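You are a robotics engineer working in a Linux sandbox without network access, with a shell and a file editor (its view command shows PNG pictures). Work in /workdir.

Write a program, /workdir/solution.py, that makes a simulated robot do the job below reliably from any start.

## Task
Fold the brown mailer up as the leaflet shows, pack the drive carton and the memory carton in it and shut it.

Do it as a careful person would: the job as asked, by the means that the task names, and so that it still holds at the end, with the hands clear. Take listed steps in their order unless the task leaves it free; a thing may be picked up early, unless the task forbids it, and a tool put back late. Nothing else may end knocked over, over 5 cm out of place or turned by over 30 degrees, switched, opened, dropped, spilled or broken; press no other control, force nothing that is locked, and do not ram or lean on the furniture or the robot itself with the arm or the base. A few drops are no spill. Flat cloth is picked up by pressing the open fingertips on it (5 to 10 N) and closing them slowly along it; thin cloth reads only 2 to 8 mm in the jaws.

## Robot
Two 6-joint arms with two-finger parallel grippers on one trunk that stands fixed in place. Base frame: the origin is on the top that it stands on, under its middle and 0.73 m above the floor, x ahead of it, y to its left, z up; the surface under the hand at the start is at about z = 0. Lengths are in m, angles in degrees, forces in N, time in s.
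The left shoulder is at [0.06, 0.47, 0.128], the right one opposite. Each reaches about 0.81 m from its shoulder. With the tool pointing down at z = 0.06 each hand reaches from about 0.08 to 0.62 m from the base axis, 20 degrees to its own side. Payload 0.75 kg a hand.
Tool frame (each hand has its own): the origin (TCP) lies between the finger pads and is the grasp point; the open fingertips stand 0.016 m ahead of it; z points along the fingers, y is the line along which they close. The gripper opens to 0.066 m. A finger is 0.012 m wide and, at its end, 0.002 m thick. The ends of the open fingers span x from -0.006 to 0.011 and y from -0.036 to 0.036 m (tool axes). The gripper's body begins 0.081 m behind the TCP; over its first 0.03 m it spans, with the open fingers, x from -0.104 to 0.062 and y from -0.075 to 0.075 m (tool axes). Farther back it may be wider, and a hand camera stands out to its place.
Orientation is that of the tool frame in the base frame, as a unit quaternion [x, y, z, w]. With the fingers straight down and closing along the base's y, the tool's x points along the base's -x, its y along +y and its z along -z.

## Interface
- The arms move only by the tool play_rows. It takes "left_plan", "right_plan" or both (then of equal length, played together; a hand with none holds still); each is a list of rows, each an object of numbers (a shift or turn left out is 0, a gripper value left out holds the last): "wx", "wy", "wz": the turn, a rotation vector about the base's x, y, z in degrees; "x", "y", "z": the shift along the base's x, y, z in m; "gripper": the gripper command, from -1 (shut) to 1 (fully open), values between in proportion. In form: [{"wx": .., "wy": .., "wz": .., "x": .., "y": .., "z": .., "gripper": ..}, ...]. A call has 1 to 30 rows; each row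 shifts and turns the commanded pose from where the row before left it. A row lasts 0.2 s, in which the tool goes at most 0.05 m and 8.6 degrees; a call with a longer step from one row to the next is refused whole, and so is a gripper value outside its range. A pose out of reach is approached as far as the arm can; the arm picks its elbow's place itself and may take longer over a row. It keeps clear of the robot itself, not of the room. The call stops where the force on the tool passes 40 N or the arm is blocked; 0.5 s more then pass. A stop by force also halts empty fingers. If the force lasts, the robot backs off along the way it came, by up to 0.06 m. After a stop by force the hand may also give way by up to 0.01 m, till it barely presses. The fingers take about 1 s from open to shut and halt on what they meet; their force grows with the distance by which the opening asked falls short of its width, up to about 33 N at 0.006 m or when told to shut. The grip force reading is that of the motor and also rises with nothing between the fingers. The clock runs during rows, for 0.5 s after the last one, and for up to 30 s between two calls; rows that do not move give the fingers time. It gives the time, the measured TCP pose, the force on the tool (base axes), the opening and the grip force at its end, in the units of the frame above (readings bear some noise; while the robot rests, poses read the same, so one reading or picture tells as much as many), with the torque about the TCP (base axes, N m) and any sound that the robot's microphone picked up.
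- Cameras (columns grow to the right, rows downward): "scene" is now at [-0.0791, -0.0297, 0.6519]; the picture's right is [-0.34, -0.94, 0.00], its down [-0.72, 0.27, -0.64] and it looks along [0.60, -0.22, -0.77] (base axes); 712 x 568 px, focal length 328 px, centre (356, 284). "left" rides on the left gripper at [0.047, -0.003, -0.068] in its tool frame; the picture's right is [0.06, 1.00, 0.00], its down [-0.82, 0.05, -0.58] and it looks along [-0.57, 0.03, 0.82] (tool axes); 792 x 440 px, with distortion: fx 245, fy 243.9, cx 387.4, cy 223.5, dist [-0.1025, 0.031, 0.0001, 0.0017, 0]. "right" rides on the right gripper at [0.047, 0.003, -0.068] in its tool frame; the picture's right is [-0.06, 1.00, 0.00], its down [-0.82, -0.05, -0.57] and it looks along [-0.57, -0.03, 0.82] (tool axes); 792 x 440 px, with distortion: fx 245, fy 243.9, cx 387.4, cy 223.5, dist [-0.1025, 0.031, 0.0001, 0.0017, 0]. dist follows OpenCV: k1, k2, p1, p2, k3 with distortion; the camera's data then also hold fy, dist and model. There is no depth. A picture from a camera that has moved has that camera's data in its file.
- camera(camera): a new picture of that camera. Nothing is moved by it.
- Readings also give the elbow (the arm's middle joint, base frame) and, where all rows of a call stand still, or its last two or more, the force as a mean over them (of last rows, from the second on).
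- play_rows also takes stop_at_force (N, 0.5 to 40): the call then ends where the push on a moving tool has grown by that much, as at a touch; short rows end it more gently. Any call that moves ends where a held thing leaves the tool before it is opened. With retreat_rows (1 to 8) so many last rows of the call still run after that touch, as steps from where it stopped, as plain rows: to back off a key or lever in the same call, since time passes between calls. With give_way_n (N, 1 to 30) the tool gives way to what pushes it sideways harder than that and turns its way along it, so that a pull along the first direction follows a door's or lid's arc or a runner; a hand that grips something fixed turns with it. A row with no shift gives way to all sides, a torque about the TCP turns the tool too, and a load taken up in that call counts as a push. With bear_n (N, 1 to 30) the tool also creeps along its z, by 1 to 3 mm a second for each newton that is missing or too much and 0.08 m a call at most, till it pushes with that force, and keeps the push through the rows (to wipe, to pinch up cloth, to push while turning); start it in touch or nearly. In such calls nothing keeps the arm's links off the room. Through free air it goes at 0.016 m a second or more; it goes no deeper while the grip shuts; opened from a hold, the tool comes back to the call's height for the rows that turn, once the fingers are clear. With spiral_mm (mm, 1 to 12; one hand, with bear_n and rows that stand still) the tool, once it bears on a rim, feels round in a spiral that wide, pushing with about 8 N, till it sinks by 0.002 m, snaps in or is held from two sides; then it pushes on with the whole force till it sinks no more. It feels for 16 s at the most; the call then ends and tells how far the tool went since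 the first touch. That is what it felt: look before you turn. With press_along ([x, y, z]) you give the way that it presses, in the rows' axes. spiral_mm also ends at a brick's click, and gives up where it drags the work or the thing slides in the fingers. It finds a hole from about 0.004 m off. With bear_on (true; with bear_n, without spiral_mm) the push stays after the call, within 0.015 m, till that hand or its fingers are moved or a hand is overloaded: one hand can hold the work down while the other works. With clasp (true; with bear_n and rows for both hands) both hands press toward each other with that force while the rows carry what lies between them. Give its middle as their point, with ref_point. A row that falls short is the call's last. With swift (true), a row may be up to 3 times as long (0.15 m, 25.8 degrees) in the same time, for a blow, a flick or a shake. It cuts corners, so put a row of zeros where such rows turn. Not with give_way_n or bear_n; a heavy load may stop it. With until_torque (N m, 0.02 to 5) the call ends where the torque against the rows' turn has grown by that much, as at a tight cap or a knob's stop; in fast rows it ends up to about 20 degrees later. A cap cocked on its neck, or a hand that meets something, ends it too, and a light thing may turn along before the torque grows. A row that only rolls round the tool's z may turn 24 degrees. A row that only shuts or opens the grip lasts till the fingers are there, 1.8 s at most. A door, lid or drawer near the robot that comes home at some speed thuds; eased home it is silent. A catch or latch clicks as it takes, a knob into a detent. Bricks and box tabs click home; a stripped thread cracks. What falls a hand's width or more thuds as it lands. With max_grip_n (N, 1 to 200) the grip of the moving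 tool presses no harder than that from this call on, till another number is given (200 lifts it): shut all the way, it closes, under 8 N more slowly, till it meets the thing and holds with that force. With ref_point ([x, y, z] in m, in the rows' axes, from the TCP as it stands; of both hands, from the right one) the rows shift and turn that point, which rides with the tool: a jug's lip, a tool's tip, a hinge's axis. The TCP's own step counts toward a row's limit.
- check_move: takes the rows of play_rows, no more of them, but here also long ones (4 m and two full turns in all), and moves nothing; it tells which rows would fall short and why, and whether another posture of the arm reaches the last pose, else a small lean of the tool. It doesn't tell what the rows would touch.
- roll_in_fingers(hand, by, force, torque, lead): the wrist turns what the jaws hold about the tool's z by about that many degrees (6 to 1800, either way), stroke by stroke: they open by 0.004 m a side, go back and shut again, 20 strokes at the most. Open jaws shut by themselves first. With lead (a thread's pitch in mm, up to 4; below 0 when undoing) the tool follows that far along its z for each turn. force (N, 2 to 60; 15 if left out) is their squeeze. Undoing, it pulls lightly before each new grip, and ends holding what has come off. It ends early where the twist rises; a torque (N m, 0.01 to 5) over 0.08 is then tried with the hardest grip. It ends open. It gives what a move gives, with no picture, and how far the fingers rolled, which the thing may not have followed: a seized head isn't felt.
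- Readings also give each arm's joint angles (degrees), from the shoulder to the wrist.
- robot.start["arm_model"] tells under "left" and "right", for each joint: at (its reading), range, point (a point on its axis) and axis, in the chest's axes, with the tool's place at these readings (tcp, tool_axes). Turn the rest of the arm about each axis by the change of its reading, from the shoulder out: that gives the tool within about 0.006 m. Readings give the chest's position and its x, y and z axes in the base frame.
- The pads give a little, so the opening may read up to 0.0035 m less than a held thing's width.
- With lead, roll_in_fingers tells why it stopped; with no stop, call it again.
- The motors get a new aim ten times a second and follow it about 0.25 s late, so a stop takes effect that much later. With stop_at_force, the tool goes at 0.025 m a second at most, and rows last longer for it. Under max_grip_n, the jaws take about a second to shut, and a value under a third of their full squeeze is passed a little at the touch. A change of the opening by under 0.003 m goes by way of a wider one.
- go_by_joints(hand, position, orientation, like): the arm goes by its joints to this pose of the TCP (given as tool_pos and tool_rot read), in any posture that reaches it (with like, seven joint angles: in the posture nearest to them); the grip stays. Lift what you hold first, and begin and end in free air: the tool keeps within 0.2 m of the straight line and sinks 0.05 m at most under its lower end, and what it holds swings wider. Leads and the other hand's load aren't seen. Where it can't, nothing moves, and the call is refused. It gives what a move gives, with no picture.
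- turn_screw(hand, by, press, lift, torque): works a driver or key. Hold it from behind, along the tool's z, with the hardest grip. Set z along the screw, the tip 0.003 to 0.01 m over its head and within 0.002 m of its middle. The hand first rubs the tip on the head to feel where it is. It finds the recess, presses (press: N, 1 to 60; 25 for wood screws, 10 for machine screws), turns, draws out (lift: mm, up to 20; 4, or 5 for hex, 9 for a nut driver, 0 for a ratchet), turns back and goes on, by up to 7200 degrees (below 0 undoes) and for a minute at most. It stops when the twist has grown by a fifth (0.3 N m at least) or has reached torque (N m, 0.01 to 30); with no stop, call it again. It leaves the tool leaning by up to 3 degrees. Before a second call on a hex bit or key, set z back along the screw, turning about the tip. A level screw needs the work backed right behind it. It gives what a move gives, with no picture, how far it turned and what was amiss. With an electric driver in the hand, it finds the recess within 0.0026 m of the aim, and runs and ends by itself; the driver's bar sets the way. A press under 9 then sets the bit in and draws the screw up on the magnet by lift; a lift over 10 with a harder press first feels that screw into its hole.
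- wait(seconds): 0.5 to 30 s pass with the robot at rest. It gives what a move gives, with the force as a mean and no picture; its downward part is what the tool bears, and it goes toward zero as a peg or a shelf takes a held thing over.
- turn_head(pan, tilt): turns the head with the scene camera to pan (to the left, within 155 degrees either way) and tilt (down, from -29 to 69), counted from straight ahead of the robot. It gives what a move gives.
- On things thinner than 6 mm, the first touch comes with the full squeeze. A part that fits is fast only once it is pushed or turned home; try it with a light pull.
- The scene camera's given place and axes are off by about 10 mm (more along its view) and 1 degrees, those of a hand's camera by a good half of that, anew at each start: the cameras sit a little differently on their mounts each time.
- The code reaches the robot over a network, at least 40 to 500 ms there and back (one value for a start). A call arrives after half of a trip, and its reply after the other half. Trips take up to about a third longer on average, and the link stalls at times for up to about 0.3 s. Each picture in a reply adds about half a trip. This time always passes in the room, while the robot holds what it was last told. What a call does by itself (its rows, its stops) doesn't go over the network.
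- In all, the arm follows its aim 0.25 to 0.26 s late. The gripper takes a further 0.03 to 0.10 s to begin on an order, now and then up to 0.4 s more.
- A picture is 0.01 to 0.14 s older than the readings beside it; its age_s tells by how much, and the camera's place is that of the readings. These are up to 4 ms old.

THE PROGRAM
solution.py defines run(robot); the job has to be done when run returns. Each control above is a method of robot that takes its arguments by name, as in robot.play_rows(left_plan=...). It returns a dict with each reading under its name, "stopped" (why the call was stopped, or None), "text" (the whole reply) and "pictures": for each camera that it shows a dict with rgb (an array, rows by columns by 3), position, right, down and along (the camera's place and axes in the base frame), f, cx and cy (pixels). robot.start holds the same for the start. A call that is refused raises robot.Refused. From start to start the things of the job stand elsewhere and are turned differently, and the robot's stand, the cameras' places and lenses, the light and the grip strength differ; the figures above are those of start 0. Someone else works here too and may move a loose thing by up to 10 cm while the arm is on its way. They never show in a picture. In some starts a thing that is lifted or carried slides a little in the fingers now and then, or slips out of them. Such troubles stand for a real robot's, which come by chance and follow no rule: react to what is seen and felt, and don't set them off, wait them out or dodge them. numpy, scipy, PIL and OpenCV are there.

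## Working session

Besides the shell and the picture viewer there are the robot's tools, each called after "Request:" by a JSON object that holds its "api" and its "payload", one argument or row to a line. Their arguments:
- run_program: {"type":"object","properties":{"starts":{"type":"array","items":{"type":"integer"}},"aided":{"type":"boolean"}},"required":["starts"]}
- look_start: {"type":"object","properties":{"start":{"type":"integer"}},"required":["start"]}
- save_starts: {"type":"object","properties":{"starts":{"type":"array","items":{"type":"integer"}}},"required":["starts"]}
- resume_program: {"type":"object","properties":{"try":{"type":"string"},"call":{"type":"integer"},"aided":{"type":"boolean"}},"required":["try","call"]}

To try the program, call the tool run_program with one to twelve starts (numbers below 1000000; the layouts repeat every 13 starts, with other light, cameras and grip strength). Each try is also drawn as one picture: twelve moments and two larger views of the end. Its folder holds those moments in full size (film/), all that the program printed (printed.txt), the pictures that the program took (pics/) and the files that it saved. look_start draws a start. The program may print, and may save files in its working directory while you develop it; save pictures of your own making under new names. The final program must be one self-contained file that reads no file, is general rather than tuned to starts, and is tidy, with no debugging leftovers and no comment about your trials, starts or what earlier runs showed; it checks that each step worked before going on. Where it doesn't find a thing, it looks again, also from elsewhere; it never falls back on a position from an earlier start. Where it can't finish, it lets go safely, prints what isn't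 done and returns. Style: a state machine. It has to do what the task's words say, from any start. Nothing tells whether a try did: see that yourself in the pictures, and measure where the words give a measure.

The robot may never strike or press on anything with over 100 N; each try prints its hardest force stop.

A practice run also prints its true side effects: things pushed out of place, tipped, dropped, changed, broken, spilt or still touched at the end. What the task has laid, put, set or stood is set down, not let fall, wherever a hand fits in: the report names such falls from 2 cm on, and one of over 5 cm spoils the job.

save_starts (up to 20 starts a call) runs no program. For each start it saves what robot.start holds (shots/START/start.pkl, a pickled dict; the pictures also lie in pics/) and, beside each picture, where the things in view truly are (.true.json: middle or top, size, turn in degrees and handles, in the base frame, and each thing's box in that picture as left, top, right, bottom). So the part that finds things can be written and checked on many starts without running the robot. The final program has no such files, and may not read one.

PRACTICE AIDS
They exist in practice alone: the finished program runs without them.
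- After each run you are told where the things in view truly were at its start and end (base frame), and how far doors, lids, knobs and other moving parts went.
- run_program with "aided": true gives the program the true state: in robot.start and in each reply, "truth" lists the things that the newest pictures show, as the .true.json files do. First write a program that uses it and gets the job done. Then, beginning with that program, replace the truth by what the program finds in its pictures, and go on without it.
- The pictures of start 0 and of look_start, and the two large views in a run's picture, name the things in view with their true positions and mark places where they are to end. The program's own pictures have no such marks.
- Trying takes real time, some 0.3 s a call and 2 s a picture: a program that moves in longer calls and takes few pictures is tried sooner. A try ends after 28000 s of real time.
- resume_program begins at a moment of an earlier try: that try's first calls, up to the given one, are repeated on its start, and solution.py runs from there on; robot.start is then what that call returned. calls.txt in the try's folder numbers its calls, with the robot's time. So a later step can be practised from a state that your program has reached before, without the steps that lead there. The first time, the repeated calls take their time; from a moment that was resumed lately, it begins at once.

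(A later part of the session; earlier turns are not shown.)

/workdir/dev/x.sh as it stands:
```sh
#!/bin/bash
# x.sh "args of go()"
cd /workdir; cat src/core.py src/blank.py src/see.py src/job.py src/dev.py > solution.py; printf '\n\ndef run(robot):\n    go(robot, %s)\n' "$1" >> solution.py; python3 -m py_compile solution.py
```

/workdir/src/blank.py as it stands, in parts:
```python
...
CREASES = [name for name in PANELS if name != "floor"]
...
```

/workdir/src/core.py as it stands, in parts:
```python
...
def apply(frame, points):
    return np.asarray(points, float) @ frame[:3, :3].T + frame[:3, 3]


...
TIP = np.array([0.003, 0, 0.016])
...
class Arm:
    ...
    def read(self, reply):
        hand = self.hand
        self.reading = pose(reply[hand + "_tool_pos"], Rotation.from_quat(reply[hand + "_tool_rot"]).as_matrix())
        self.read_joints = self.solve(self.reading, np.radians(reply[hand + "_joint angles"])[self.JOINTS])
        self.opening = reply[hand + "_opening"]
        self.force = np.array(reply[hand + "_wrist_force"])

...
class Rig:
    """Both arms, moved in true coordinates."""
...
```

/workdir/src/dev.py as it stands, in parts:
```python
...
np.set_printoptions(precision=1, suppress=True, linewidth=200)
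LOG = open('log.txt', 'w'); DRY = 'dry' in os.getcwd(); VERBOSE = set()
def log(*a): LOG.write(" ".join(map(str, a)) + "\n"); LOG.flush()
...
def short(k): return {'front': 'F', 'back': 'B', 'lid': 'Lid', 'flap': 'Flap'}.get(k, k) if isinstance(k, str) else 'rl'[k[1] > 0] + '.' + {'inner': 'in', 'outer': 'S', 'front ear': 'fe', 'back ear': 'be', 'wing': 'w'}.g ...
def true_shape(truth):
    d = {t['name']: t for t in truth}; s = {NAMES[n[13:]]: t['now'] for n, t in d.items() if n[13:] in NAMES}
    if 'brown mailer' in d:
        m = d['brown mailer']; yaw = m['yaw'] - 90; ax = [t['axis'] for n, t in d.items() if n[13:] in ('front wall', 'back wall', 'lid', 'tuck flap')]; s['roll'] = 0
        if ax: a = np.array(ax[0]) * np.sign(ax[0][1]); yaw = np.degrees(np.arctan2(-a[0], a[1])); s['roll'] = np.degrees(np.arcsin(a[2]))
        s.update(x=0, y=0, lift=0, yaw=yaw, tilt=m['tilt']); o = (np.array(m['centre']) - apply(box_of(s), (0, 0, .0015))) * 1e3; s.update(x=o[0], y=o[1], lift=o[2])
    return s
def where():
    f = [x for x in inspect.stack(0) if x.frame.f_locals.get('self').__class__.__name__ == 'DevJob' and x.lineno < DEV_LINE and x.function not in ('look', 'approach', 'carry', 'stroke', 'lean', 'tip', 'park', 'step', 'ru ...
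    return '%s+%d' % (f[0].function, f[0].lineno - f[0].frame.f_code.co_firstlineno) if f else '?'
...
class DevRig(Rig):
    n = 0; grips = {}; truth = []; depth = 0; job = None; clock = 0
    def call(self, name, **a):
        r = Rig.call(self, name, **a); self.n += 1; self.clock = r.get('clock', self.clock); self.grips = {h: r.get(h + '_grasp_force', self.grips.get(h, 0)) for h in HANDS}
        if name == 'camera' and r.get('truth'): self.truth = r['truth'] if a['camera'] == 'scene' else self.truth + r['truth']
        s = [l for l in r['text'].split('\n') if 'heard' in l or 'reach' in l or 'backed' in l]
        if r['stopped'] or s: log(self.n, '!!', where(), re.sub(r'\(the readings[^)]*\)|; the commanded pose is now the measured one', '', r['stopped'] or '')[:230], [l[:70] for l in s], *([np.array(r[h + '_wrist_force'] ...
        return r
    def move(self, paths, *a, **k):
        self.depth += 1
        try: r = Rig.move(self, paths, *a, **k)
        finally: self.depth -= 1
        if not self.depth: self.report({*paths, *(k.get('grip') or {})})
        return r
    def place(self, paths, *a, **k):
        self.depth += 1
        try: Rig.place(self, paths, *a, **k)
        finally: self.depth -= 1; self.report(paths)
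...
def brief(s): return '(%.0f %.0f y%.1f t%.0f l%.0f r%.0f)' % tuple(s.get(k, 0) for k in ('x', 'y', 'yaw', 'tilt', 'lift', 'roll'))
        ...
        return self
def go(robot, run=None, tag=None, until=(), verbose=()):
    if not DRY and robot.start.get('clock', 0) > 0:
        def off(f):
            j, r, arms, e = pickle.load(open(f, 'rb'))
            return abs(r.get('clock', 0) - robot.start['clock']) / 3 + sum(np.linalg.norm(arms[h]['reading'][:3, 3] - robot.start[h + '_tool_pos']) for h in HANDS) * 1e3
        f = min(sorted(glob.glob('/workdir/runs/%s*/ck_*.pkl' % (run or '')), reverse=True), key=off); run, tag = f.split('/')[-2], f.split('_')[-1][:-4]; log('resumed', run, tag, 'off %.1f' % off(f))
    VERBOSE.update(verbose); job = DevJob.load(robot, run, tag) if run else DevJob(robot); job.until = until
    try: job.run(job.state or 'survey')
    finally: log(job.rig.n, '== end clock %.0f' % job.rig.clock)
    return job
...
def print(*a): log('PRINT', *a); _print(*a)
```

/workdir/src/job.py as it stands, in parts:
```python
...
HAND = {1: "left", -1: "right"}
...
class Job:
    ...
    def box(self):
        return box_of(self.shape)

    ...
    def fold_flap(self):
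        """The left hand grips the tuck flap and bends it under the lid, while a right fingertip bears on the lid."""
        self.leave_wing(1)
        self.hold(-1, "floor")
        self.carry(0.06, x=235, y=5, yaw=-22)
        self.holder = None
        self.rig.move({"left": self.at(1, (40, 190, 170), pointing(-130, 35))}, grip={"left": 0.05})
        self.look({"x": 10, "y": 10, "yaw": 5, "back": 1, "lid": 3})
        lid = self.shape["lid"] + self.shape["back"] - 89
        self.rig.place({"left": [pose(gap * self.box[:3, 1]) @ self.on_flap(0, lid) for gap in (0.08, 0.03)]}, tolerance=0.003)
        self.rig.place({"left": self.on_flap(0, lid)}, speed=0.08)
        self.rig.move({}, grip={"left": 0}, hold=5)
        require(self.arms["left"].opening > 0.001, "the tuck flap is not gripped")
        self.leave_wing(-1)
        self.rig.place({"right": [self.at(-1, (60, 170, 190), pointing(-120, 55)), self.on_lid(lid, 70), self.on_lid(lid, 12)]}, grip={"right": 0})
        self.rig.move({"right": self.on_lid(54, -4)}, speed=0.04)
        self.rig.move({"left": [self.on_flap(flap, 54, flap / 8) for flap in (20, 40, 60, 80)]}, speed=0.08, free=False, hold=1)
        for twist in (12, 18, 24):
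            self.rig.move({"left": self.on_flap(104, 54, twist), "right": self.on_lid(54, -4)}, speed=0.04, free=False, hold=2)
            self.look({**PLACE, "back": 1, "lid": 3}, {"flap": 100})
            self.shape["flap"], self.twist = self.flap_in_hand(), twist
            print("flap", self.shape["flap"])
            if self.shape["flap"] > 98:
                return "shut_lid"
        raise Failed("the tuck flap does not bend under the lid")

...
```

View /workdir/runs/085_start10/film.png

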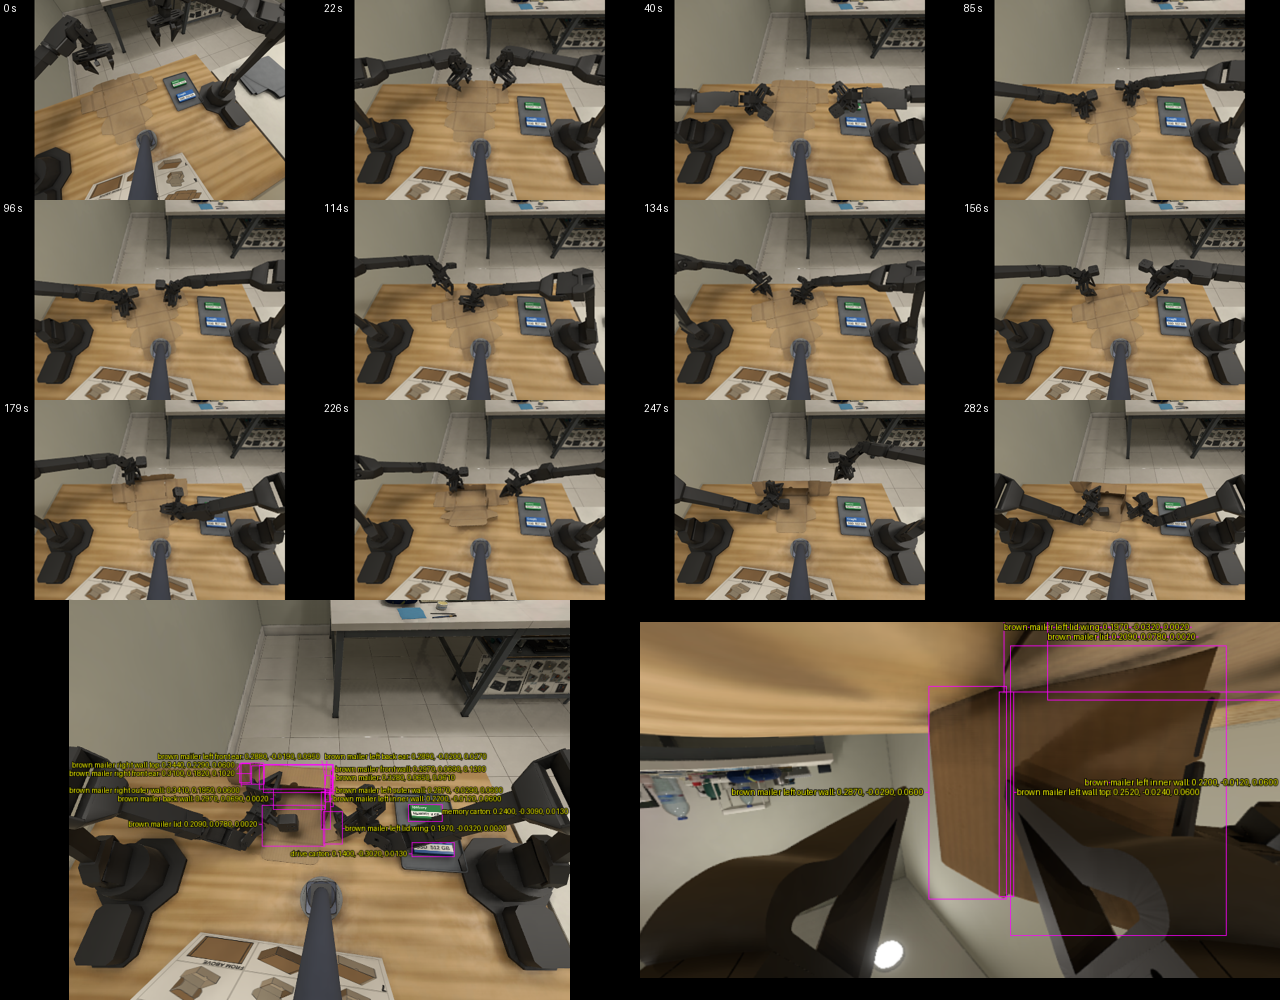

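```bash
cd /workdir && python3 - <<'E'
s=open('src/dev.py').read()
s=s.replace('''    def call(self, name, **a):
        r = Rig.call(self, name, **a); self.n += 1;''','''    def call(self, name, **a):
        w = where() if name == 'play_rows' and FINE and not DRY else ''
        for key, (size, cams) in FINE.items():
            if w and re.fullmatch(key, w):
                plans = {k: v for k, v in a.items() if k.endswith('_plan')}; n = len(next(iter(plans.values())))
                for i in range(0, n, size):
                    r = self.call1(name, **{**a, **{k: v[i:i + size] for k, v in plans.items()}}); inv = np.linalg.inv(self.job.box); I = lambda v: str(np.round(v).astype(int))
                    out = [h[0].upper() + I(apply(inv @ m.tool, TIP) * 1e3) + 'F' + I(m.force @ self.job.box[:3, :3]) + 'o%.0f' % (m.opening * 1e3) for h, m in self.arms.items() if h + '_plan' in plans or h == self.job.holder]
                    for c in cams: self.call1('camera', camera=HAND[self.job.side] if c == 'w' else 'scene')
                    T = true_shape(self.truth); log(self.n, '  fine', w, i + size, *out, brief(T), *['%s=%.0f' % (short(k), T[k]) for k in CREASES if k in T and abs(T[k] - self.job.told.get(k, 0)) > 1.2]); self.job.told.update({k: v for k, v in T.items() if abs(v - self.job.told.get(k, 0)) > 1.2})
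                    if r['stopped']: r['stopped'] = re.sub(r'row (\\d+)', lambda m: 'row %d' % (int(m[1]) + i), r['stopped']); break
                return r
        return self.call1(name, **a)
    def call1(self, name, **a):
        r = Rig.call(self, name, **a); self.n += 1;''')
s=s.replace("VERBOSE = set()","VERBOSE = set(); FINE = {}")
s=s.replace("def go(robot, run=None, tag=None, until=(), verbose=()):","def go(robot, run=None, tag=None, until=(), verbose=(), fine={}):\n    FINE.update(fine)")
open('src/dev.py','w').write(s)
s=open('src/job.py').read()
s=s.replace('            print("flap", self.shape["flap"])\n','')
open('src/job.py','w').write(s)
E
dev/x.sh "until=('press_tabs',), fine={r'roll_inner\+12':(2,'s'), r'seat_tabs\+[68]':(4,'sw'), r'set_down\+2':(1,'sw')}"
```

```text
(no output)
```

Request:
{"api": "run_program", "payload": {
  "starts": [10,4,5,9,1],
  "aided": true
}}

```text
start 10: the program ran to its end; ended at 461 s after 271 calls; force stops 0; side effects: mailer left side is still touched; mailer left inner is still touched; picture: runs/086_start10/film.png
truly, at the start (base frame, m): brown mailer middle [0.331, 0.054, 0.002], turned 88.0 degrees; drive carton middle [0.14, -0.302, 0.013], turned -94.0 degrees; brown mailer inside top [0.327, 0.054, 0.003], turned 88.0 degrees; memory carton middle [0.24, -0.309, 0.013], turned -94.0 degrees; brown mailer front wall middle [0.422, 0.05, 0.002], turned to -0.0 degrees (shut 90.0, open 0.0); brown mailer back wall middle [0.241, 0.058, 0.002], turned to -0.0 degrees (shut 90.0, open 0.0); brown mailer right outer wall middle [0.337, 0.184, 0.002], turned to -0.0 degrees (shut 90.0, open 0.0); brown mailer left outer wall middle [0.326, -0.076, 0.002], turned to -0.0 degrees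 (shut 90.0, open 0.0); brown mailer right front ear middle [0.426, 0.171, 0.002], turned to -0.0 degrees (shut 90.0, open 0.0); brown mailer left front ear middle [0.415, -0.071, 0.002], turned to -0.0 degrees (shut 90.0, open 0.0); brown mailer right back ear middle [0.248, 0.179, 0.002], turned to 0.0 degrees (shut 90.0, open 0.0); brown mailer left back ear middle [0.237, -0.063, 0.002], turned to 0.0 degrees (shut 90.0, open 0.0); brown mailer right wall top middle [0.339, 0.219, 0.002], turned to 0.0 degrees (shut 90.0, open 0.0); brown mailer left wall top middle [0.324, -0.111, 0.002], turned to 0.0 degrees (shut 90.0, open 0.0); brown mailer lid middle [0.152, 0.062, 0.002], turned to -0.0 degrees (shut 90.0, open 0.0); brown mailer left inner wall middle [0.323, -0.145, 0.002], turned to 0.0 degrees (shut 90.0, open 0.0)
truly, at the end (base frame, m): brown mailer middle [0.259, -0.132, 0.127], turned 139.0 degrees; drive carton middle [0.14, -0.302, 0.013], turned -94.0 degrees; brown mailer inside top [0.257, -0.135, 0.126], turned 139.0 degrees; memory carton middle [0.24, -0.309, 0.013], turned -94.0 degrees; brown mailer left outer wall middle [0.313, -0.205, 0.177], turned to 89.5 degrees (shut 90.0, open 0.0); brown mailer left inner wall middle [0.3, -0.199, 0.178], turned to 112.9 degrees (shut 90.0, open 0.0); brown mailer left back ear middle [0.299, -0.225, 0.155], turned to 89.5 degrees (shut 90.0, open 0.0); brown mailer left front ear middle [0.322, -0.178, 0.2], turned to 89.4 degrees (shut 90.0, open 0.0); brown mailer left wall top middle [0.291, -0.215, 0.201], turned to 53.6 degrees (shut 90.0, open 0.0); brown mailer back wall middle [0.219, -0.184, 0.113], turned to 89.0 degrees (shut 90.0, open 0.0); brown mailer left lid wing middle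 [0.247, -0.286, 0.208], turned to 1.3 degrees (shut 90.0, open 0.0); brown mailer front wall middle [0.263, -0.099, 0.189], turned to 83.6 degrees (shut 90.0, open 0.0); brown mailer lid middle [0.167, -0.217, 0.177], turned to -0.1 degrees (shut 90.0, open 0.0); brown mailer right inner wall middle [0.173, -0.086, 0.126], turned to 97.6 degrees (shut 90.0, open 0.0); brown mailer right back ear middle [0.16, -0.106, 0.103], turned to 89.5 degrees (shut 90.0, open 0.0); brown mailer right outer wall middle [0.169, -0.081, 0.123], turned to 89.6 degrees (shut 90.0, open 0.0)
truly, parts that move: brown mailer front wall turns from 90 (shut) to 0 (open) degrees: -0 at the start, -0 to 92.7 on the way, 83.6 at the end; brown mailer back wall turns from 90 (shut) to 0 (open) degrees: -0 at the start, -0.1 to 131.5 on the way, 89 at the end; brown mailer right outer wall turns from 90 (shut) to 0 (open) degrees: -0 at the start, -1.1 to 90.4 on the way, 89.6 at the end; brown mailer left outer wall turns from 90 (shut) to 0 (open) degrees: -0 at the start, -0 to 91 on the way, 89.5 at the end; brown mailer right front ear turns from 90 (shut) to 0 (open) degrees: -0 at the start, -0 to 163.4 on the way, 89.5 at the end; brown mailer left front ear turns from 90 (shut) to 0 (open) degrees: -0 at the start, -2.6 to 165 on the way, 89.4 at the end; brown mailer right back ear turns from 90 (shut) to 0 (open) degrees: 0 at the start, 0 to 156.8 on the way, 89.5 at the end; brown mailer left back ear turns from 90 (shut) to 0 (open) degrees: 0 at the start, 0 to 152.1 on the way, 89.5 at the end

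start 4: the program ran to its end; ended at 506 s after 251 calls; force stops 3, the hardest at 40 N; side effects: mailer right inner is still touched; mailer left side is still touched; mailer left inner is still touched; picture: runs/086_start4/film.png
truly, at the start (base frame, m): brown mailer middle [0.24, 0.087, 0.002], turned 93.0 degrees; drive carton middle [0.236, -0.3, 0.013], turned -154.0 degrees; brown mailer inside top [0.236, 0.087, 0.003], turned 93.0 degrees; memory carton middle [0.28, -0.39, 0.013], turned -154.0 degrees; brown mailer left front ear middle [0.336, -0.029, 0.002], turned to -0.0 degrees (shut 90.0, open 0.0); brown mailer left outer wall middle [0.247, -0.043, 0.002], turned to -0.0 degrees (shut 90.0, open 0.0); brown mailer left wall top middle [0.249, -0.077, 0.002], turned to 0.0 degrees (shut 90.0, open 0.0); brown mailer front wall middle [0.33, 0.092, 0.002], turned to 0.0 degrees (shut 90.0, open 0.0); brown mailer left inner wall middle [0.251, -0.112, 0.002], turned to 0.0 degrees (shut 90.0, open 0.0); brown mailer left back ear middle [0.158, -0.039, 0.002], turned to 0.0 degrees (shut 90.0, open 0.0); brown mailer back wall middle [0.149, 0.082, 0.002], turned to -0.0 degrees (shut 90.0, open 0.0); brown mailer right front ear middle [0.322, 0.213, 0.002], turned to -0.0 degrees (shut 90.0, open 0.0); brown mailer right outer wall middle [0.232, 0.217, 0.002], turned to -0.0 degrees (shut 90.0, open 0.0); order tray middle [0.258, -0.345, 0.006], turned -154.0 degrees; brown mailer left lid wing middle [0.066, -0.033, 0.002], turned to 0.0 degrees (shut 90.0, open 0.0); brown mailer lid middle [0.061, 0.077, 0.002], turned to -0.0 degrees (shut 90.0, open 0.0)
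truly, at the end (base frame, m): brown mailer middle [0.315, 0.035, 0.067], turned 91.0 degrees; drive carton middle [0.236, -0.3, 0.013], turned -154.0 degrees; brown mailer inside top [0.313, 0.035, 0.063], turned 91.0 degrees; memory carton middle [0.28, -0.39, 0.013], turned -154.0 degrees; brown mailer left outer wall middle [0.285, -0.064, 0.066], turned to 90.3 degrees (shut 90.0, open 0.0); brown mailer left inner wall middle [0.282, -0.058, 0.066], turned to 118.1 degrees (shut 90.0, open 0.0); brown mailer right front ear middle [0.284, 0.128, 0.104], turned to 89.5 degrees (shut 90.0, open 0.0); brown mailer left back ear middle [0.284, -0.06, 0.032], turned to 89.9 degrees (shut 90.0, open 0.0); brown mailer right wall top middle [0.25, 0.129, 0.072], turned to 82.9 degrees (shut 90.0, open 0.0); brown mailer right outer wall middle [0.282, 0.133, 0.071], turned to 89.6 degrees (shut 90.0, open 0.0); brown mailer left wall top middle [0.252, -0.061, 0.068], turned to 61.5 degrees (shut 90.0, open 0.0); brown mailer right inner wall middle [0.281, 0.125, 0.071], turned to 96.4 degrees (shut 90.0, open 0.0); brown mailer left front ear middle [0.287, -0.062, 0.1], turned to 89.9 degrees (shut 90.0, open 0.0); brown mailer right back ear middle [0.281, 0.13, 0.037], turned to 89.5 degrees (shut 90.0, open 0.0); brown mailer back wall middle [0.28, 0.035, 0.008], turned to 88.4 degrees (shut 90.0, open 0.0); brown mailer left lid wing middle [0.193, -0.076, 0.009], turned to 1.4 degrees (shut 90.0, open 0.0)
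truly, parts that move: brown mailer left front ear turns from 90 (shut) to 0 (open) degrees: -0 at the start, -0.1 to 170.6 on the way, 89.9 at the end; brown mailer left outer wall turns from 90 (shut) to 0 (open) degrees: -0 at the start, -0 to 90.9 on the way, 90.3 at the end; brown mailer left wall top turns from 90 (shut) to 0 (open) degrees: 0 at the start, 0 to 65.3 on the way, 61.5 at the end; brown mailer front wall turns from 90 (shut) to 0 (open) degrees: 0 at the start, 0 to 93.3 on the way, 87.9 at the end; brown mailer left inner wall turns from 90 (shut) to 0 (open) degrees: 0 at the start, 0 to 121.2 on the way, 118.1 at the end; brown mailer left back ear turns from 90 (shut) to 0 (open) degrees: 0 at the start, -3.1 to 146.5 on the way, 89.9 at the end; brown mailer back wall turns from 90 (shut) to 0 (open) degrees: -0 at the start, -0.1 to 106 on the way, 88.4 at the end; brown mailer right front ear turns from 90 (shut) to 0 (open) degrees: -0 at the start, -0 to 166.9 on the way, 89.5 at the end
set_down: a hand does not get where it should: stopped in row 4 (left hand): the force on the tool passed its limit at 40 N

start 5: the program ran to its end; ended at 448 s after 246 calls; force stops 0; side effects: none; picture: runs/086_start5/film.png
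truly, at the start (base frame, m): brown mailer middle [0.293, 0.042, 0.002], turned 109.0 degrees; drive carton middle [0.312, -0.38, 0.013], turned 166.0 degrees; brown mailer inside top [0.289, 0.041, 0.003], turned 109.0 degrees; memory carton middle [0.288, -0.477, 0.013], turned 166.0 degrees; brown mailer back wall middle [0.207, 0.013, 0.002], turned to -0.0 degrees (shut 90.0, open 0.0); brown mailer left outer wall middle [0.334, -0.081, 0.002], turned to -0.0 degrees (shut 90.0, open 0.0); brown mailer left back ear middle [0.247, -0.101, 0.002], turned to 0.0 degrees (shut 90.0, open 0.0); brown mailer front wall middle [0.378, 0.071, 0.002], turned to 0.0 degrees (shut 90.0, open 0.0); brown mailer left wall top middle [0.345, -0.114, 0.002], turned to 0.0 degrees (shut 90.0, open 0.0); brown mailer left front ear middle [0.416, -0.044, 0.002], turned to -0.0 degrees (shut 90.0, open 0.0); order tray middle [0.3, -0.429, 0.006], turned 166.0 degrees; brown mailer lid middle [0.122, -0.015, 0.002], turned to -0.0 degrees (shut 90.0, open 0.0); brown mailer left inner wall middle [0.356, -0.146, 0.002], turned to 0.0 degrees (shut 90.0, open 0.0); brown mailer right outer wall middle [0.251, 0.166, 0.002], turned to -0.0 degrees (shut 90.0, open 0.0); brown mailer right back ear middle [0.169, 0.129, 0.002], turned to 0.0 degrees (shut 90.0, open 0.0); brown mailer left lid wing middle [0.157, -0.12, 0.002], turned to 0.0 degrees (shut 90.0, open 0.0)
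truly, at the end (base frame, m): brown mailer middle [0.253, -0.005, 0.002], turned 89.0 degrees; drive carton middle [0.312, -0.38, 0.013], turned 166.0 degrees; brown mailer inside top [0.249, -0.005, 0.003], turned 89.0 degrees; memory carton middle [0.288, -0.477, 0.013], turned 166.0 degrees; brown mailer left lid wing middle [0.194, -0.114, 0.123], turned to 0.7 degrees (shut 90.0, open 0.0); brown mailer left wall top middle [0.252, -0.1, 0.065], turned to 82.4 degrees (shut 90.0, open 0.0); brown mailer right lid wing middle [0.198, 0.106, 0.123], turned to 0.7 degrees (shut 90.0, open 0.0); brown mailer left outer wall middle [0.252, -0.104, 0.033], turned to 89.6 degrees (shut 90.0, open 0.0); brown mailer right wall top middle [0.255, 0.09, 0.066], turned to 73.7 degrees (shut 90.0, open 0.0); brown mailer left inner wall middle [0.252, -0.096, 0.034], turned to 96.9 degrees (shut 90.0, open 0.0); brown mailer right front ear middle [0.291, 0.089, 0.034], turned to 89.5 degrees (shut 90.0, open 0.0); brown mailer right outer wall middle [0.255, 0.093, 0.033], turned to 89.8 degrees (shut 90.0, open 0.0); brown mailer left back ear middle [0.219, -0.1, 0.031], turned to 89.5 degrees (shut 90.0, open 0.0); brown mailer right inner wall middle [0.255, 0.086, 0.035], turned to 105.4 degrees (shut 90.0, open 0.0); brown mailer right back ear middle [0.223, 0.091, 0.031], turned to 89.6 degrees (shut 90.0, open 0.0); brown mailer tuck flap middle [0.197, -0.004, 0.207], turned to -0.0 degrees (shut 90.0, open 0.0)
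truly, parts that move: brown mailer back wall turns from 90 (shut) to 0 (open) degrees: -0 at the start, -0.1 to 132.7 on the way, 90.6 at the end; brown mailer left outer wall turns from 90 (shut) to 0 (open) degrees: -0 at the start, -0 to 90.6 on the way, 89.6 at the end; brown mailer left back ear turns from 90 (shut) to 0 (open) degrees: 0 at the start, 0 to 138.2 on the way, 89.5 at the end; brown mailer front wall turns from 90 (shut) to 0 (open) degrees: 0 at the start, 0 to 93.4 on the way, 83.7 at the end; brown mailer left wall top turns from 90 (shut) to 0 (open) degrees: 0 at the start, -0.2 to 99.1 on the way, 82.4 at the end; brown mailer left front ear turns from 90 (shut) to 0 (open) degrees: -0 at the start, -4.2 to 165.2 on the way, 89.8 at the end; brown mailer lid turns from 90 (shut) to 0 (open) degrees: -0 at the start, -0.2 to 10.3 on the way, 0.2 at the end; brown mailer left inner wall turns from 90 (shut) to 0 (open) degrees: 0 at the start, -0.1 to 109.8 on the way, 96.9 at the end

start 9: the program ran to its end; ended at 89 s after 30 calls; force stops 2, the hardest at 51 N; side effects: mailer is still touched; picture: runs/086_start9/film.png
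truly, at the start (base frame, m): brown mailer middle [0.237, 0.065, 0.002], turned 115.0 degrees; drive carton middle [0.278, -0.294, 0.013], turned 156.0 degrees; brown mailer inside top [0.233, 0.064, 0.003], turned 115.0 degrees; memory carton middle [0.237, -0.386, 0.013], turned 156.0 degrees; brown mailer left outer wall middle [0.291, -0.053, 0.002], turned to -0.0 degrees (shut 90.0, open 0.0); brown mailer left wall top middle [0.305, -0.085, 0.002], turned to 0.0 degrees (shut 90.0, open 0.0); brown mailer left front ear middle [0.368, -0.008, 0.002], turned to -0.0 degrees (shut 90.0, open 0.0); brown mailer left inner wall middle [0.32, -0.116, 0.002], turned to 0.0 degrees (shut 90.0, open 0.0); brown mailer left back ear middle [0.206, -0.082, 0.002], turned to 0.0 degrees (shut 90.0, open 0.0); brown mailer front wall middle [0.319, 0.103, 0.002], turned to 0.0 degrees (shut 90.0, open 0.0); brown mailer back wall middle [0.154, 0.028, 0.002], turned to -0.0 degrees (shut 90.0, open 0.0); order tray middle [0.257, -0.34, 0.006], turned 156.0 degrees; brown mailer left lid wing middle [0.119, -0.11, 0.002], turned to 0.0 degrees (shut 90.0, open 0.0); brown mailer lid middle [0.073, -0.01, 0.002], turned to -0.0 degrees (shut 90.0, open 0.0); brown mailer right outer wall middle [0.182, 0.183, 0.002], turned to -0.0 degrees (shut 90.0, open 0.0); brown mailer right front ear middle [0.267, 0.213, 0.002], turned to -0.0 degrees (shut 90.0, open 0.0)
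truly, at the end (base frame, m): brown mailer middle [0.241, 0.054, 0.002], turned 114.0 degrees; drive carton middle [0.278, -0.294, 0.013], turned 156.0 degrees; brown mailer inside top [0.238, 0.052, 0.003], turned 114.0 degrees; memory carton middle [0.237, -0.386, 0.013], turned 156.0 degrees; brown mailer right outer wall middle [0.187, 0.172, 0.002], turned to 0.0 degrees (shut 90.0, open 0.0); brown mailer left outer wall middle [0.295, -0.064, 0.002], turned to 0.0 degrees (shut 90.0, open 0.0); brown mailer right wall top middle [0.173, 0.204, 0.002], turned to -0.0 degrees (shut 90.0, open 0.0); brown mailer left wall top middle [0.31, -0.096, 0.002], turned to 0.0 degrees (shut 90.0, open 0.0); brown mailer right front ear middle [0.272, 0.201, 0.002], turned to 0.0 degrees (shut 90.0, open 0.0); brown mailer right back ear middle [0.11, 0.127, 0.002], turned to 0.0 degrees (shut 90.0, open 0.0); brown mailer left back ear middle [0.21, -0.093, 0.002], turned to 0.0 degrees (shut 90.0, open 0.0); brown mailer left front ear middle [0.373, -0.019, 0.002], turned to 0.0 degrees (shut 90.0, open 0.0); brown mailer right inner wall middle [0.159, 0.235, 0.002], turned to -0.0 degrees (shut 90.0, open 0.0); brown mailer front wall middle [0.323, 0.092, 0.002], turned to 0.0 degrees (shut 90.0, open 0.0); brown mailer back wall middle [0.159, 0.017, 0.002], turned to 0.0 degrees (shut 90.0, open 0.0); brown mailer left inner wall middle [0.324, -0.127, 0.002], turned to 0.0 degrees (shut 90.0, open 0.0)
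truly, parts that move: brown mailer left outer wall turns from 90 (shut) to 0 (open) degrees: -0 at the start, -0 to -0 on the way, 0 at the end; brown mailer left wall top turns from 90 (shut) to 0 (open) degrees: 0 at the start, 0 to 0 on the way, 0 at the end; brown mailer left front ear turns from 90 (shut) to 0 (open) degrees: -0 at the start, -0 to -0 on the way, 0 at the end; brown mailer left inner wall turns from 90 (shut) to 0 (open) degrees: 0 at the start, 0 to 0 on the way, 0 at the end; brown mailer left back ear turns from 90 (shut) to 0 (open) degrees: 0 at the start, 0 to 0 on the way, 0 at the end; brown mailer front wall turns from 90 (shut) to 0 (open) degrees: 0 at the start, 0 to 0 on the way, 0 at the end; brown mailer back wall turns from 90 (shut) to 0 (open) degrees: -0 at the start, -0 to -0 on the way, 0 at the end; brown mailer left lid wing turns from 90 (shut) to 0 (open) degrees: 0 at the start, 0 to 0 on the way, 0 at the end
align: a hand does not get where it should: stopped in row 2 (left hand): the force on the tool passed its limit at 40 N

start 1: the program ran to its end; ended at 540 s after 251 calls; force stops 3, the hardest at 40 N; side effects: mailer right inner is still touched; mailer left side is still touched; mailer left inner is still touched; picture: runs/086_start1/film.png
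truly, at the start (base frame, m): brown mailer middle [0.221, 0.018, 0.002], turned 58.0 degrees; drive carton middle [0.23, -0.295, 0.013], turned -134.0 degrees; brown mailer inside top [0.218, 0.02, 0.003], turned 58.0 degrees; memory carton middle [0.302, -0.365, 0.013], turned -134.0 degrees; order tray middle [0.266, -0.33, 0.006], turned -134.0 degrees; brown mailer left front ear middle [0.232, -0.132, 0.002], turned to -0.0 degrees (shut 90.0, open 0.0); brown mailer right inner wall middle [0.327, 0.187, 0.002], turned to 0.0 degrees (shut 90.0, open 0.0); brown mailer left inner wall middle [0.115, -0.15, 0.002], turned to 0.0 degrees (shut 90.0, open 0.0); brown mailer right wall top middle [0.309, 0.158, 0.002], turned to 0.0 degrees (shut 90.0, open 0.0); brown mailer left wall top middle [0.133, -0.121, 0.002], turned to 0.0 degrees (shut 90.0, open 0.0); brown mailer left outer wall middle [0.152, -0.092, 0.002], turned to -0.0 degrees (shut 90.0, open 0.0); brown mailer right back ear middle [0.21, 0.168, 0.002], turned to 0.0 degrees (shut 90.0, open 0.0); brown mailer right outer wall middle [0.29, 0.128, 0.002], turned to -0.0 degrees (shut 90.0, open 0.0)
truly, at the end (base frame, m): brown mailer middle [0.32, 0.027, 0.065], turned 90.0 degrees; drive carton middle [0.23, -0.295, 0.013], turned -134.0 degrees; brown mailer inside top [0.319, 0.027, 0.061], turned 90.0 degrees; memory carton middle [0.302, -0.365, 0.013], turned -134.0 degrees; brown mailer left outer wall middle [0.289, -0.072, 0.066], turned to 89.7 degrees (shut 90.0, open 0.0); brown mailer left inner wall middle [0.287, -0.065, 0.066], turned to 99.8 degrees (shut 90.0, open 0.0); brown mailer left back ear middle [0.288, -0.068, 0.033], turned to 89.5 degrees (shut 90.0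, open 0.0); brown mailer right wall top middle [0.257, 0.122, 0.07], turned to 82.6 degrees (shut 90.0, open 0.0); brown mailer right front ear middle [0.291, 0.122, 0.103], turned to 89.5 degrees (shut 90.0, open 0.0); brown mailer left front ear middle [0.291, -0.069, 0.101], turned to 89.5 degrees (shut 90.0, open 0.0); brown mailer left wall top middle [0.257, -0.068, 0.068], turned to 80.6 degrees (shut 90.0, open 0.0); brown mailer right outer wall middle [0.289, 0.125, 0.068], turned to 89.6 degrees (shut 90.0, open 0.0); brown mailer right inner wall middle [0.288, 0.118, 0.068], turned to 96.7 degrees (shut 90.0, open 0.0); brown mailer right back ear middle [0.288, 0.122, 0.035], turned to 89.5 degrees (shut 90.0, open 0.0); brown mailer right lid wing middle [0.196, 0.138, 0.015], turned to 0.6 degrees (shut 90.0, open 0.0); brown mailer back wall middle [0.285, 0.027, 0.008], turned to 90.0 degrees (shut 90.0, open 0.0)
truly, parts that move: brown mailer left front ear turns from 90 (shut) to 0 (open) degrees: -0 at the start, -1.4 to 165.5 on the way, 89.5 at the end; brown mailer right inner wall turns from 90 (shut) to 0 (open) degrees: 0 at the start, 0 to 107.5 on the way, 96.7 at the end; brown mailer left inner wall turns from 90 (shut) to 0 (open) degrees: 0 at the start, 0 to 107.3 on the way, 99.8 at the end; brown mailer right wall top turns from 90 (shut) to 0 (open) degrees: 0 at the start, -0.1 to 99.5 on the way, 82.6 at the end; brown mailer left wall top turns from 90 (shut) to 0 (open) degrees: 0 at the start, -0.1 to 92.1 on the way, 80.6 at the end; brown mailer left outer wall turns from 90 (shut) to 0 (open) degrees: -0 at the start, -1.2 to 90.5 on the way, 89.7 at the end; brown mailer right back ear turns from 90 (shut) to 0 (open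) degrees: 0 at the start, 0 to 161.6 on the way, 89.5 at the end; brown mailer right outer wall turns from 90 (shut) to 0 (open) degrees: -0 at the start, -6 to 90.4 on the way, 89.6 at the end
set_down: a hand does not get where it should: stopped in row 4 (left hand): the force on the tool passed its limit at 40 N
```

```bash
cd /workdir; for s in 1 4; do echo "### $s"; sed -E 's/  */ /g; s/\[ /[/g' runs/086_start$s/log.txt | cut -c1-260 | tail -30; done; echo "### 9"; sed -E 's/  */ /g; s/\[ /[/g' runs/086_start9/log.txt | cut -c1-260 | tail -12
```

```text
### 1
208 fine roll_inner+12 10 L[-6 79 54]F[7 17 3]o50 R[-10 -96 15]F[13 -2 2]o9 (405 -6 y-3.4 t90 l1 r0) l.top=77
208 mv roll_inner+12 L[-6 79 54] e[-1 2 -5] F[7 17 3] o50.5
209 look roll_inner+13 fit 1.11 (405 -1 y-2.9 t89 l-1 r-0) err [-1 2 0] [1 1 0] l.top=77/65 l.in=10/16
210 mv roll_inner+14 L[-10 82 27] e[2 0 -3] F[9 16 10] o34.5
211 look roll_inner+15 fit 1.14 (414 -6 y-6.6 t88 l-1 r0) err [0 3 1] [1 2 0] l.top=99/83 l.in=27/42
212 !! roll_inner+16 stopped in row 4 (left hand): the held thing left the tool [] [2.8 -14. -6.1] [0.6 -5.3 0.9]
215 mv roll_inner+16 L[-18 87 13] e[0 -2 1] F[4 10 12] o24.5
216 mv roll_inner+17 L[-19 97 29] e[-1 2 -3] F[-9 -15 -4] o10.8/6
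217 look roll_inner+18 fit 1.22 (415 -2 y-6.6 t89 l-1 r0) err [-1 1 0] [1 1 0] l.top=70/78 l.in=108/100
218 !! seat_tabs+3 ['heard: click, click']
218 mv seat_tabs+3 L[-18 95 29] e[0 5 -3] F[-4 -13 -2] o8.3/33
219 mv seat_tabs+4 L[-18 96 29] e[0 5 -3] F[-2 -8 2] o8.8/12
222 fine seat_tabs+6 4 L[-14 96 27]F[4 10 6]o10 R[-9 -95 18]F[7 -5 -2]o9 (408 -0 y-5.1 t90 l2 r1) l.top=80 l.in=100
225 fine seat_tabs+6 8 L[-15 99 29]F[3 11 8]o16 R[-9 -95 18]F[7 -4 -4]o8 (407 1 y-4.0 t90 l2 r1)
228 fine seat_tabs+6 12 L[-15 100 29]F[4 2 8]o19 R[-9 -95 18]F[8 -2 -3]o8 (407 1 y-4.0 t90 l2 r1)
228 mv seat_tabs+6 L[-15 100 29] e[2 -1 -1] F[4 2 8] o18.8
231 fine seat_tabs+8 4 L[-20 103 23]F[-9 -16 -3]o20 R[-10 -94 19]F[8 4 0]o8 (404 3 y-2.9 t90 l1 r0) l.top=82 l.in=98 r.top=79 r.in=101
234 fine seat_tabs+8 8 L[-20 103 23]F[-11 -13 -4]o21 R[-10 -94 19]F[8 3 -2]o8 (404 3 y-2.9 t90 l1 r0)
234 mv seat_tabs+8 L[-20 103 23] e[-2 7 -6] F[-11 -13 -4] o20.9
234 == set_down clock 522
237 fine set_down+2 1 L[-13 102 36]F[-10 -13 -6]o24 R[-10 -93 20]F[7 2 -1]o8 (402 6 y-1.7 t90 l1 r1) l.in=97
240 fine set_down+2 2 L[-5 101 48]F[-8 -13 -5]o24 R[-10 -93 20]F[7 2 0]o8 (399 7 y-0.6 t90 l2 r1)
243 fine set_down+2 3 L[1 100 61]F[-10 -16 -6]o24 R[-10 -93 21]F[8 1 0]o8 (396 10 y0.6 t90 l2 r1)
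246 fine set_down+2 4 L[8 98 75]F[-9 -16 -7]o24 R[-10 -92 22]F[6 1 0]o8 (395 11 y0.6 t90 l2 r1)
249 fine set_down+2 5 L[16 97 88]F[-9 -17 -6]o24 R[-10 -91 23]F[7 1 1]o8 (394 12 y0.6 t90 l3 r1)
249 mv set_down+2 L[16 97 88] e[1 -1 -2] F[-9 -17 -6] o24.4
250 !! set_down+3 stopped in row 6 (left hand): the force on the tool passed its limit at 40 N [] [-1.9 11.8 1.5] [0.8 5.7 0.6]
251 !! set_down+3 stopped in row 4 (left hand): the force on the tool passed its limit at 40 N [] [-1.4 13.1 0.7] [-0.3 -3.8 1.2]
PRINT set_down: a hand does not get where it should: stopped in row 4 (left hand): the force on the tool passed its limit at 40 N
251 == end clock 539
### 4
206 fine roll_inner+12 8 L[-6 82 61]F[6 18 3]o50 R[-11 -94 12]F[14 -8 1]o8 (398 3 y-1.1 t88 l-0 r0) l.top=61
208 fine roll_inner+12 10 L[-6 80 56]F[6 21 2]o51 R[-11 -94 12]F[15 -4 0]o8 (400 1 y-2.3 t88 l-0 r0) l.top=70
208 mv roll_inner+12 L[-6 80 56] e[-2 3 -3] F[6 21 2] o51.4
209 look roll_inner+13 fit 1.21 (399 1 y-1.9 t88 l-1 r0) err [0 2 1] [1 0 0] l.top=70/65 l.in=10/17
210 mv roll_inner+14 L[-10 81 29] e[1 0 -1] F[6 17 9] o37.9
211 look roll_inner+15 fit 1.21 (409 -7 y-7.5 t88 l-0 r1) err [0 2 1] [1 0 -1] l.top=100/79 l.in=15/38
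215 mv roll_inner+16 L[-19 87 15] e[-1 -1 3] F[-10 -14 7] o24.4
216 mv roll_inner+17 L[-18 96 28] e[0 1 -4] F[-4 -22 -6] o13.3
217 look roll_inner+18 fit 1.23 (409 -6 y-8.3 t88 l-0 r1) err [-2 0 0] [0 0 0] l.top=71/78 l.in=104/100
218 mv seat_tabs+3 L[-17 97 30] e[1 4 -3] F[-4 -17 -2] o8.5/23
219 mv seat_tabs+4 L[-17 97 30] e[1 4 -2] F[-3 -17 -1] o8.8/10
220 !! seat_tabs+6 ['heard: click, click']
222 fine seat_tabs+6 4 L[-14 99 28]F[3 8 8]o12 R[-11 -92 14]F[11 3 -2]o9 (409 -1 y-8.0 t88 l3 r2) l.top=80 l.in=100 r.w=1
225 fine seat_tabs+6 8 L[-15 101 30]F[2 7 9]o18 R[-11 -92 14]F[10 4 -4]o9 (409 -0 y-8.0 t88 l3 r2)
228 fine seat_tabs+6 12 L[-15 101 29]F[2 6 9]o19 R[-11 -92 14]F[10 5 -3]o9 (409 -0 y-8.0 t88 l3 r2)
228 mv seat_tabs+6 L[-15 101 29] e[2 -1 -3] F[2 6 9] o18.7
231 fine seat_tabs+8 4 L[-17 104 24]F[-8 -17 -4]o21 R[-11 -92 15]F[11 4 -2]o8 (401 6 y-3.4 t88 l1 r0) l.top=83 l.in=98
234 fine seat_tabs+8 8 L[-17 104 24]F[-7 -16 -2]o21 R[-11 -92 15]F[11 4 -1]o8 (401 6 y-3.4 t88 l1 r0)
234 mv seat_tabs+8 L[-17 104 24] e[0 7 -6] F[-7 -16 -2] o21.0
234 == set_down clock 490
237 fine set_down+2 1 L[-13 105 35]F[-10 -18 -8]o25 R[-11 -91 16]F[11 4 -1]o8 (394 12 y-0.0 t88 l3 r2)
240 fine set_down+2 2 L[-8 103 47]F[-12 -22 -11]o26 R[-11 -89 20]F[9 5 3]o8 (387 18 y1.7 t88 l5 r2) r.top=62
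243 fine set_down+2 3 L[0 102 60]F[-12 -22 -9]o26 R[-12 -86 23]F[9 5 3]o9 (384 21 y2.3 t88 l5 r3)
246 fine set_down+2 4 L[6 100 74]F[-10 -21 -11]o26 R[-12 -86 24]F[9 5 4]o8 (382 22 y2.9 t88 l4 r2) r.in=118
249 fine set_down+2 5 L[15 99 88]F[-8 -20 -9]o25 R[-12 -86 24]F[10 5 4]o8 (383 21 y2.3 t88 l4 r2)
249 mv set_down+2 L[15 99 88] e[0 1 -2] F[-8 -20 -9] o25.3
250 !! set_down+3 stopped in row 4 (left hand): the force on the tool passed its limit at 40 N [] [-0.8 12.1 1.5] [0.2 -2.2 1.8]
251 !! set_down+3 stopped in row 4 (left hand): the force on the tool passed its limit at 40 N [] [-2.1 11.5 1.6] [1.5 5.9 -1.3]
PRINT set_down: a hand does not get where it should: stopped in row 4 (left hand): the force on the tool passed its limit at 40 N
251 == end clock 506
### 9
16 mv survey+16 L[-115 47 158] e[-5 -3 8] F[-2 11 -2] o65.8 R[-113 -127 158] e[-3 3 8] F[-2 -11 -2] o65.7
19 mv survey+16 L[-44 122 109] e[-9 -3 -1] F[1 0 5] o65.8 R[-36 -203 110] e[-1 2 0] F[1 1 5] o65.7
22 mv survey+18 L[19 254 188] e[14 9 -2] F[-4 2 -7] o65.8 R[8 -328 194] e[3 -3 4] F[-2 0 -7] o65.7
cal [0.2 -0.1 0.1 -0.2 0.1 1.5] [-0.7 -0.4 0.1 1.7 1. 0.5] (235 66 y24.6 t0 l0 r0) (237 65 y24.8 t0 l0 r-0)
22 == align clock 50
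23 look align+8 fit 1.15 (235 66 y24.5 t0 l0 r0) err [0 0 0] [0 0 0]
27 mv align+13 L[0 81 29] e[0 -3 4] F[-2 7 0] o0.2 R[2 -83 29] e[2 1 4] F[1 1 -9] o0.0
28 look align+13 fit 1.12 (235 66 y24.6 t0 l0 r0) err [0 0 0] [0 0 0]
29 !! align+15 stopped in row 4 (left hand): the force on the tool passed its limit at 51 N [] [-1. 2.1 -2. ] [-1.5 -3.4 -2.9]
30 !! align+15 stopped in row 2 (left hand): the force on the tool passed its limit at 40 N [] [1.4 0.2 2.4] [1.6 1.3 -0.7]
PRINT align: a hand does not get where it should: stopped in row 2 (left hand): the force on the tool passed its limit at 40 N
30 == end clock 89
```

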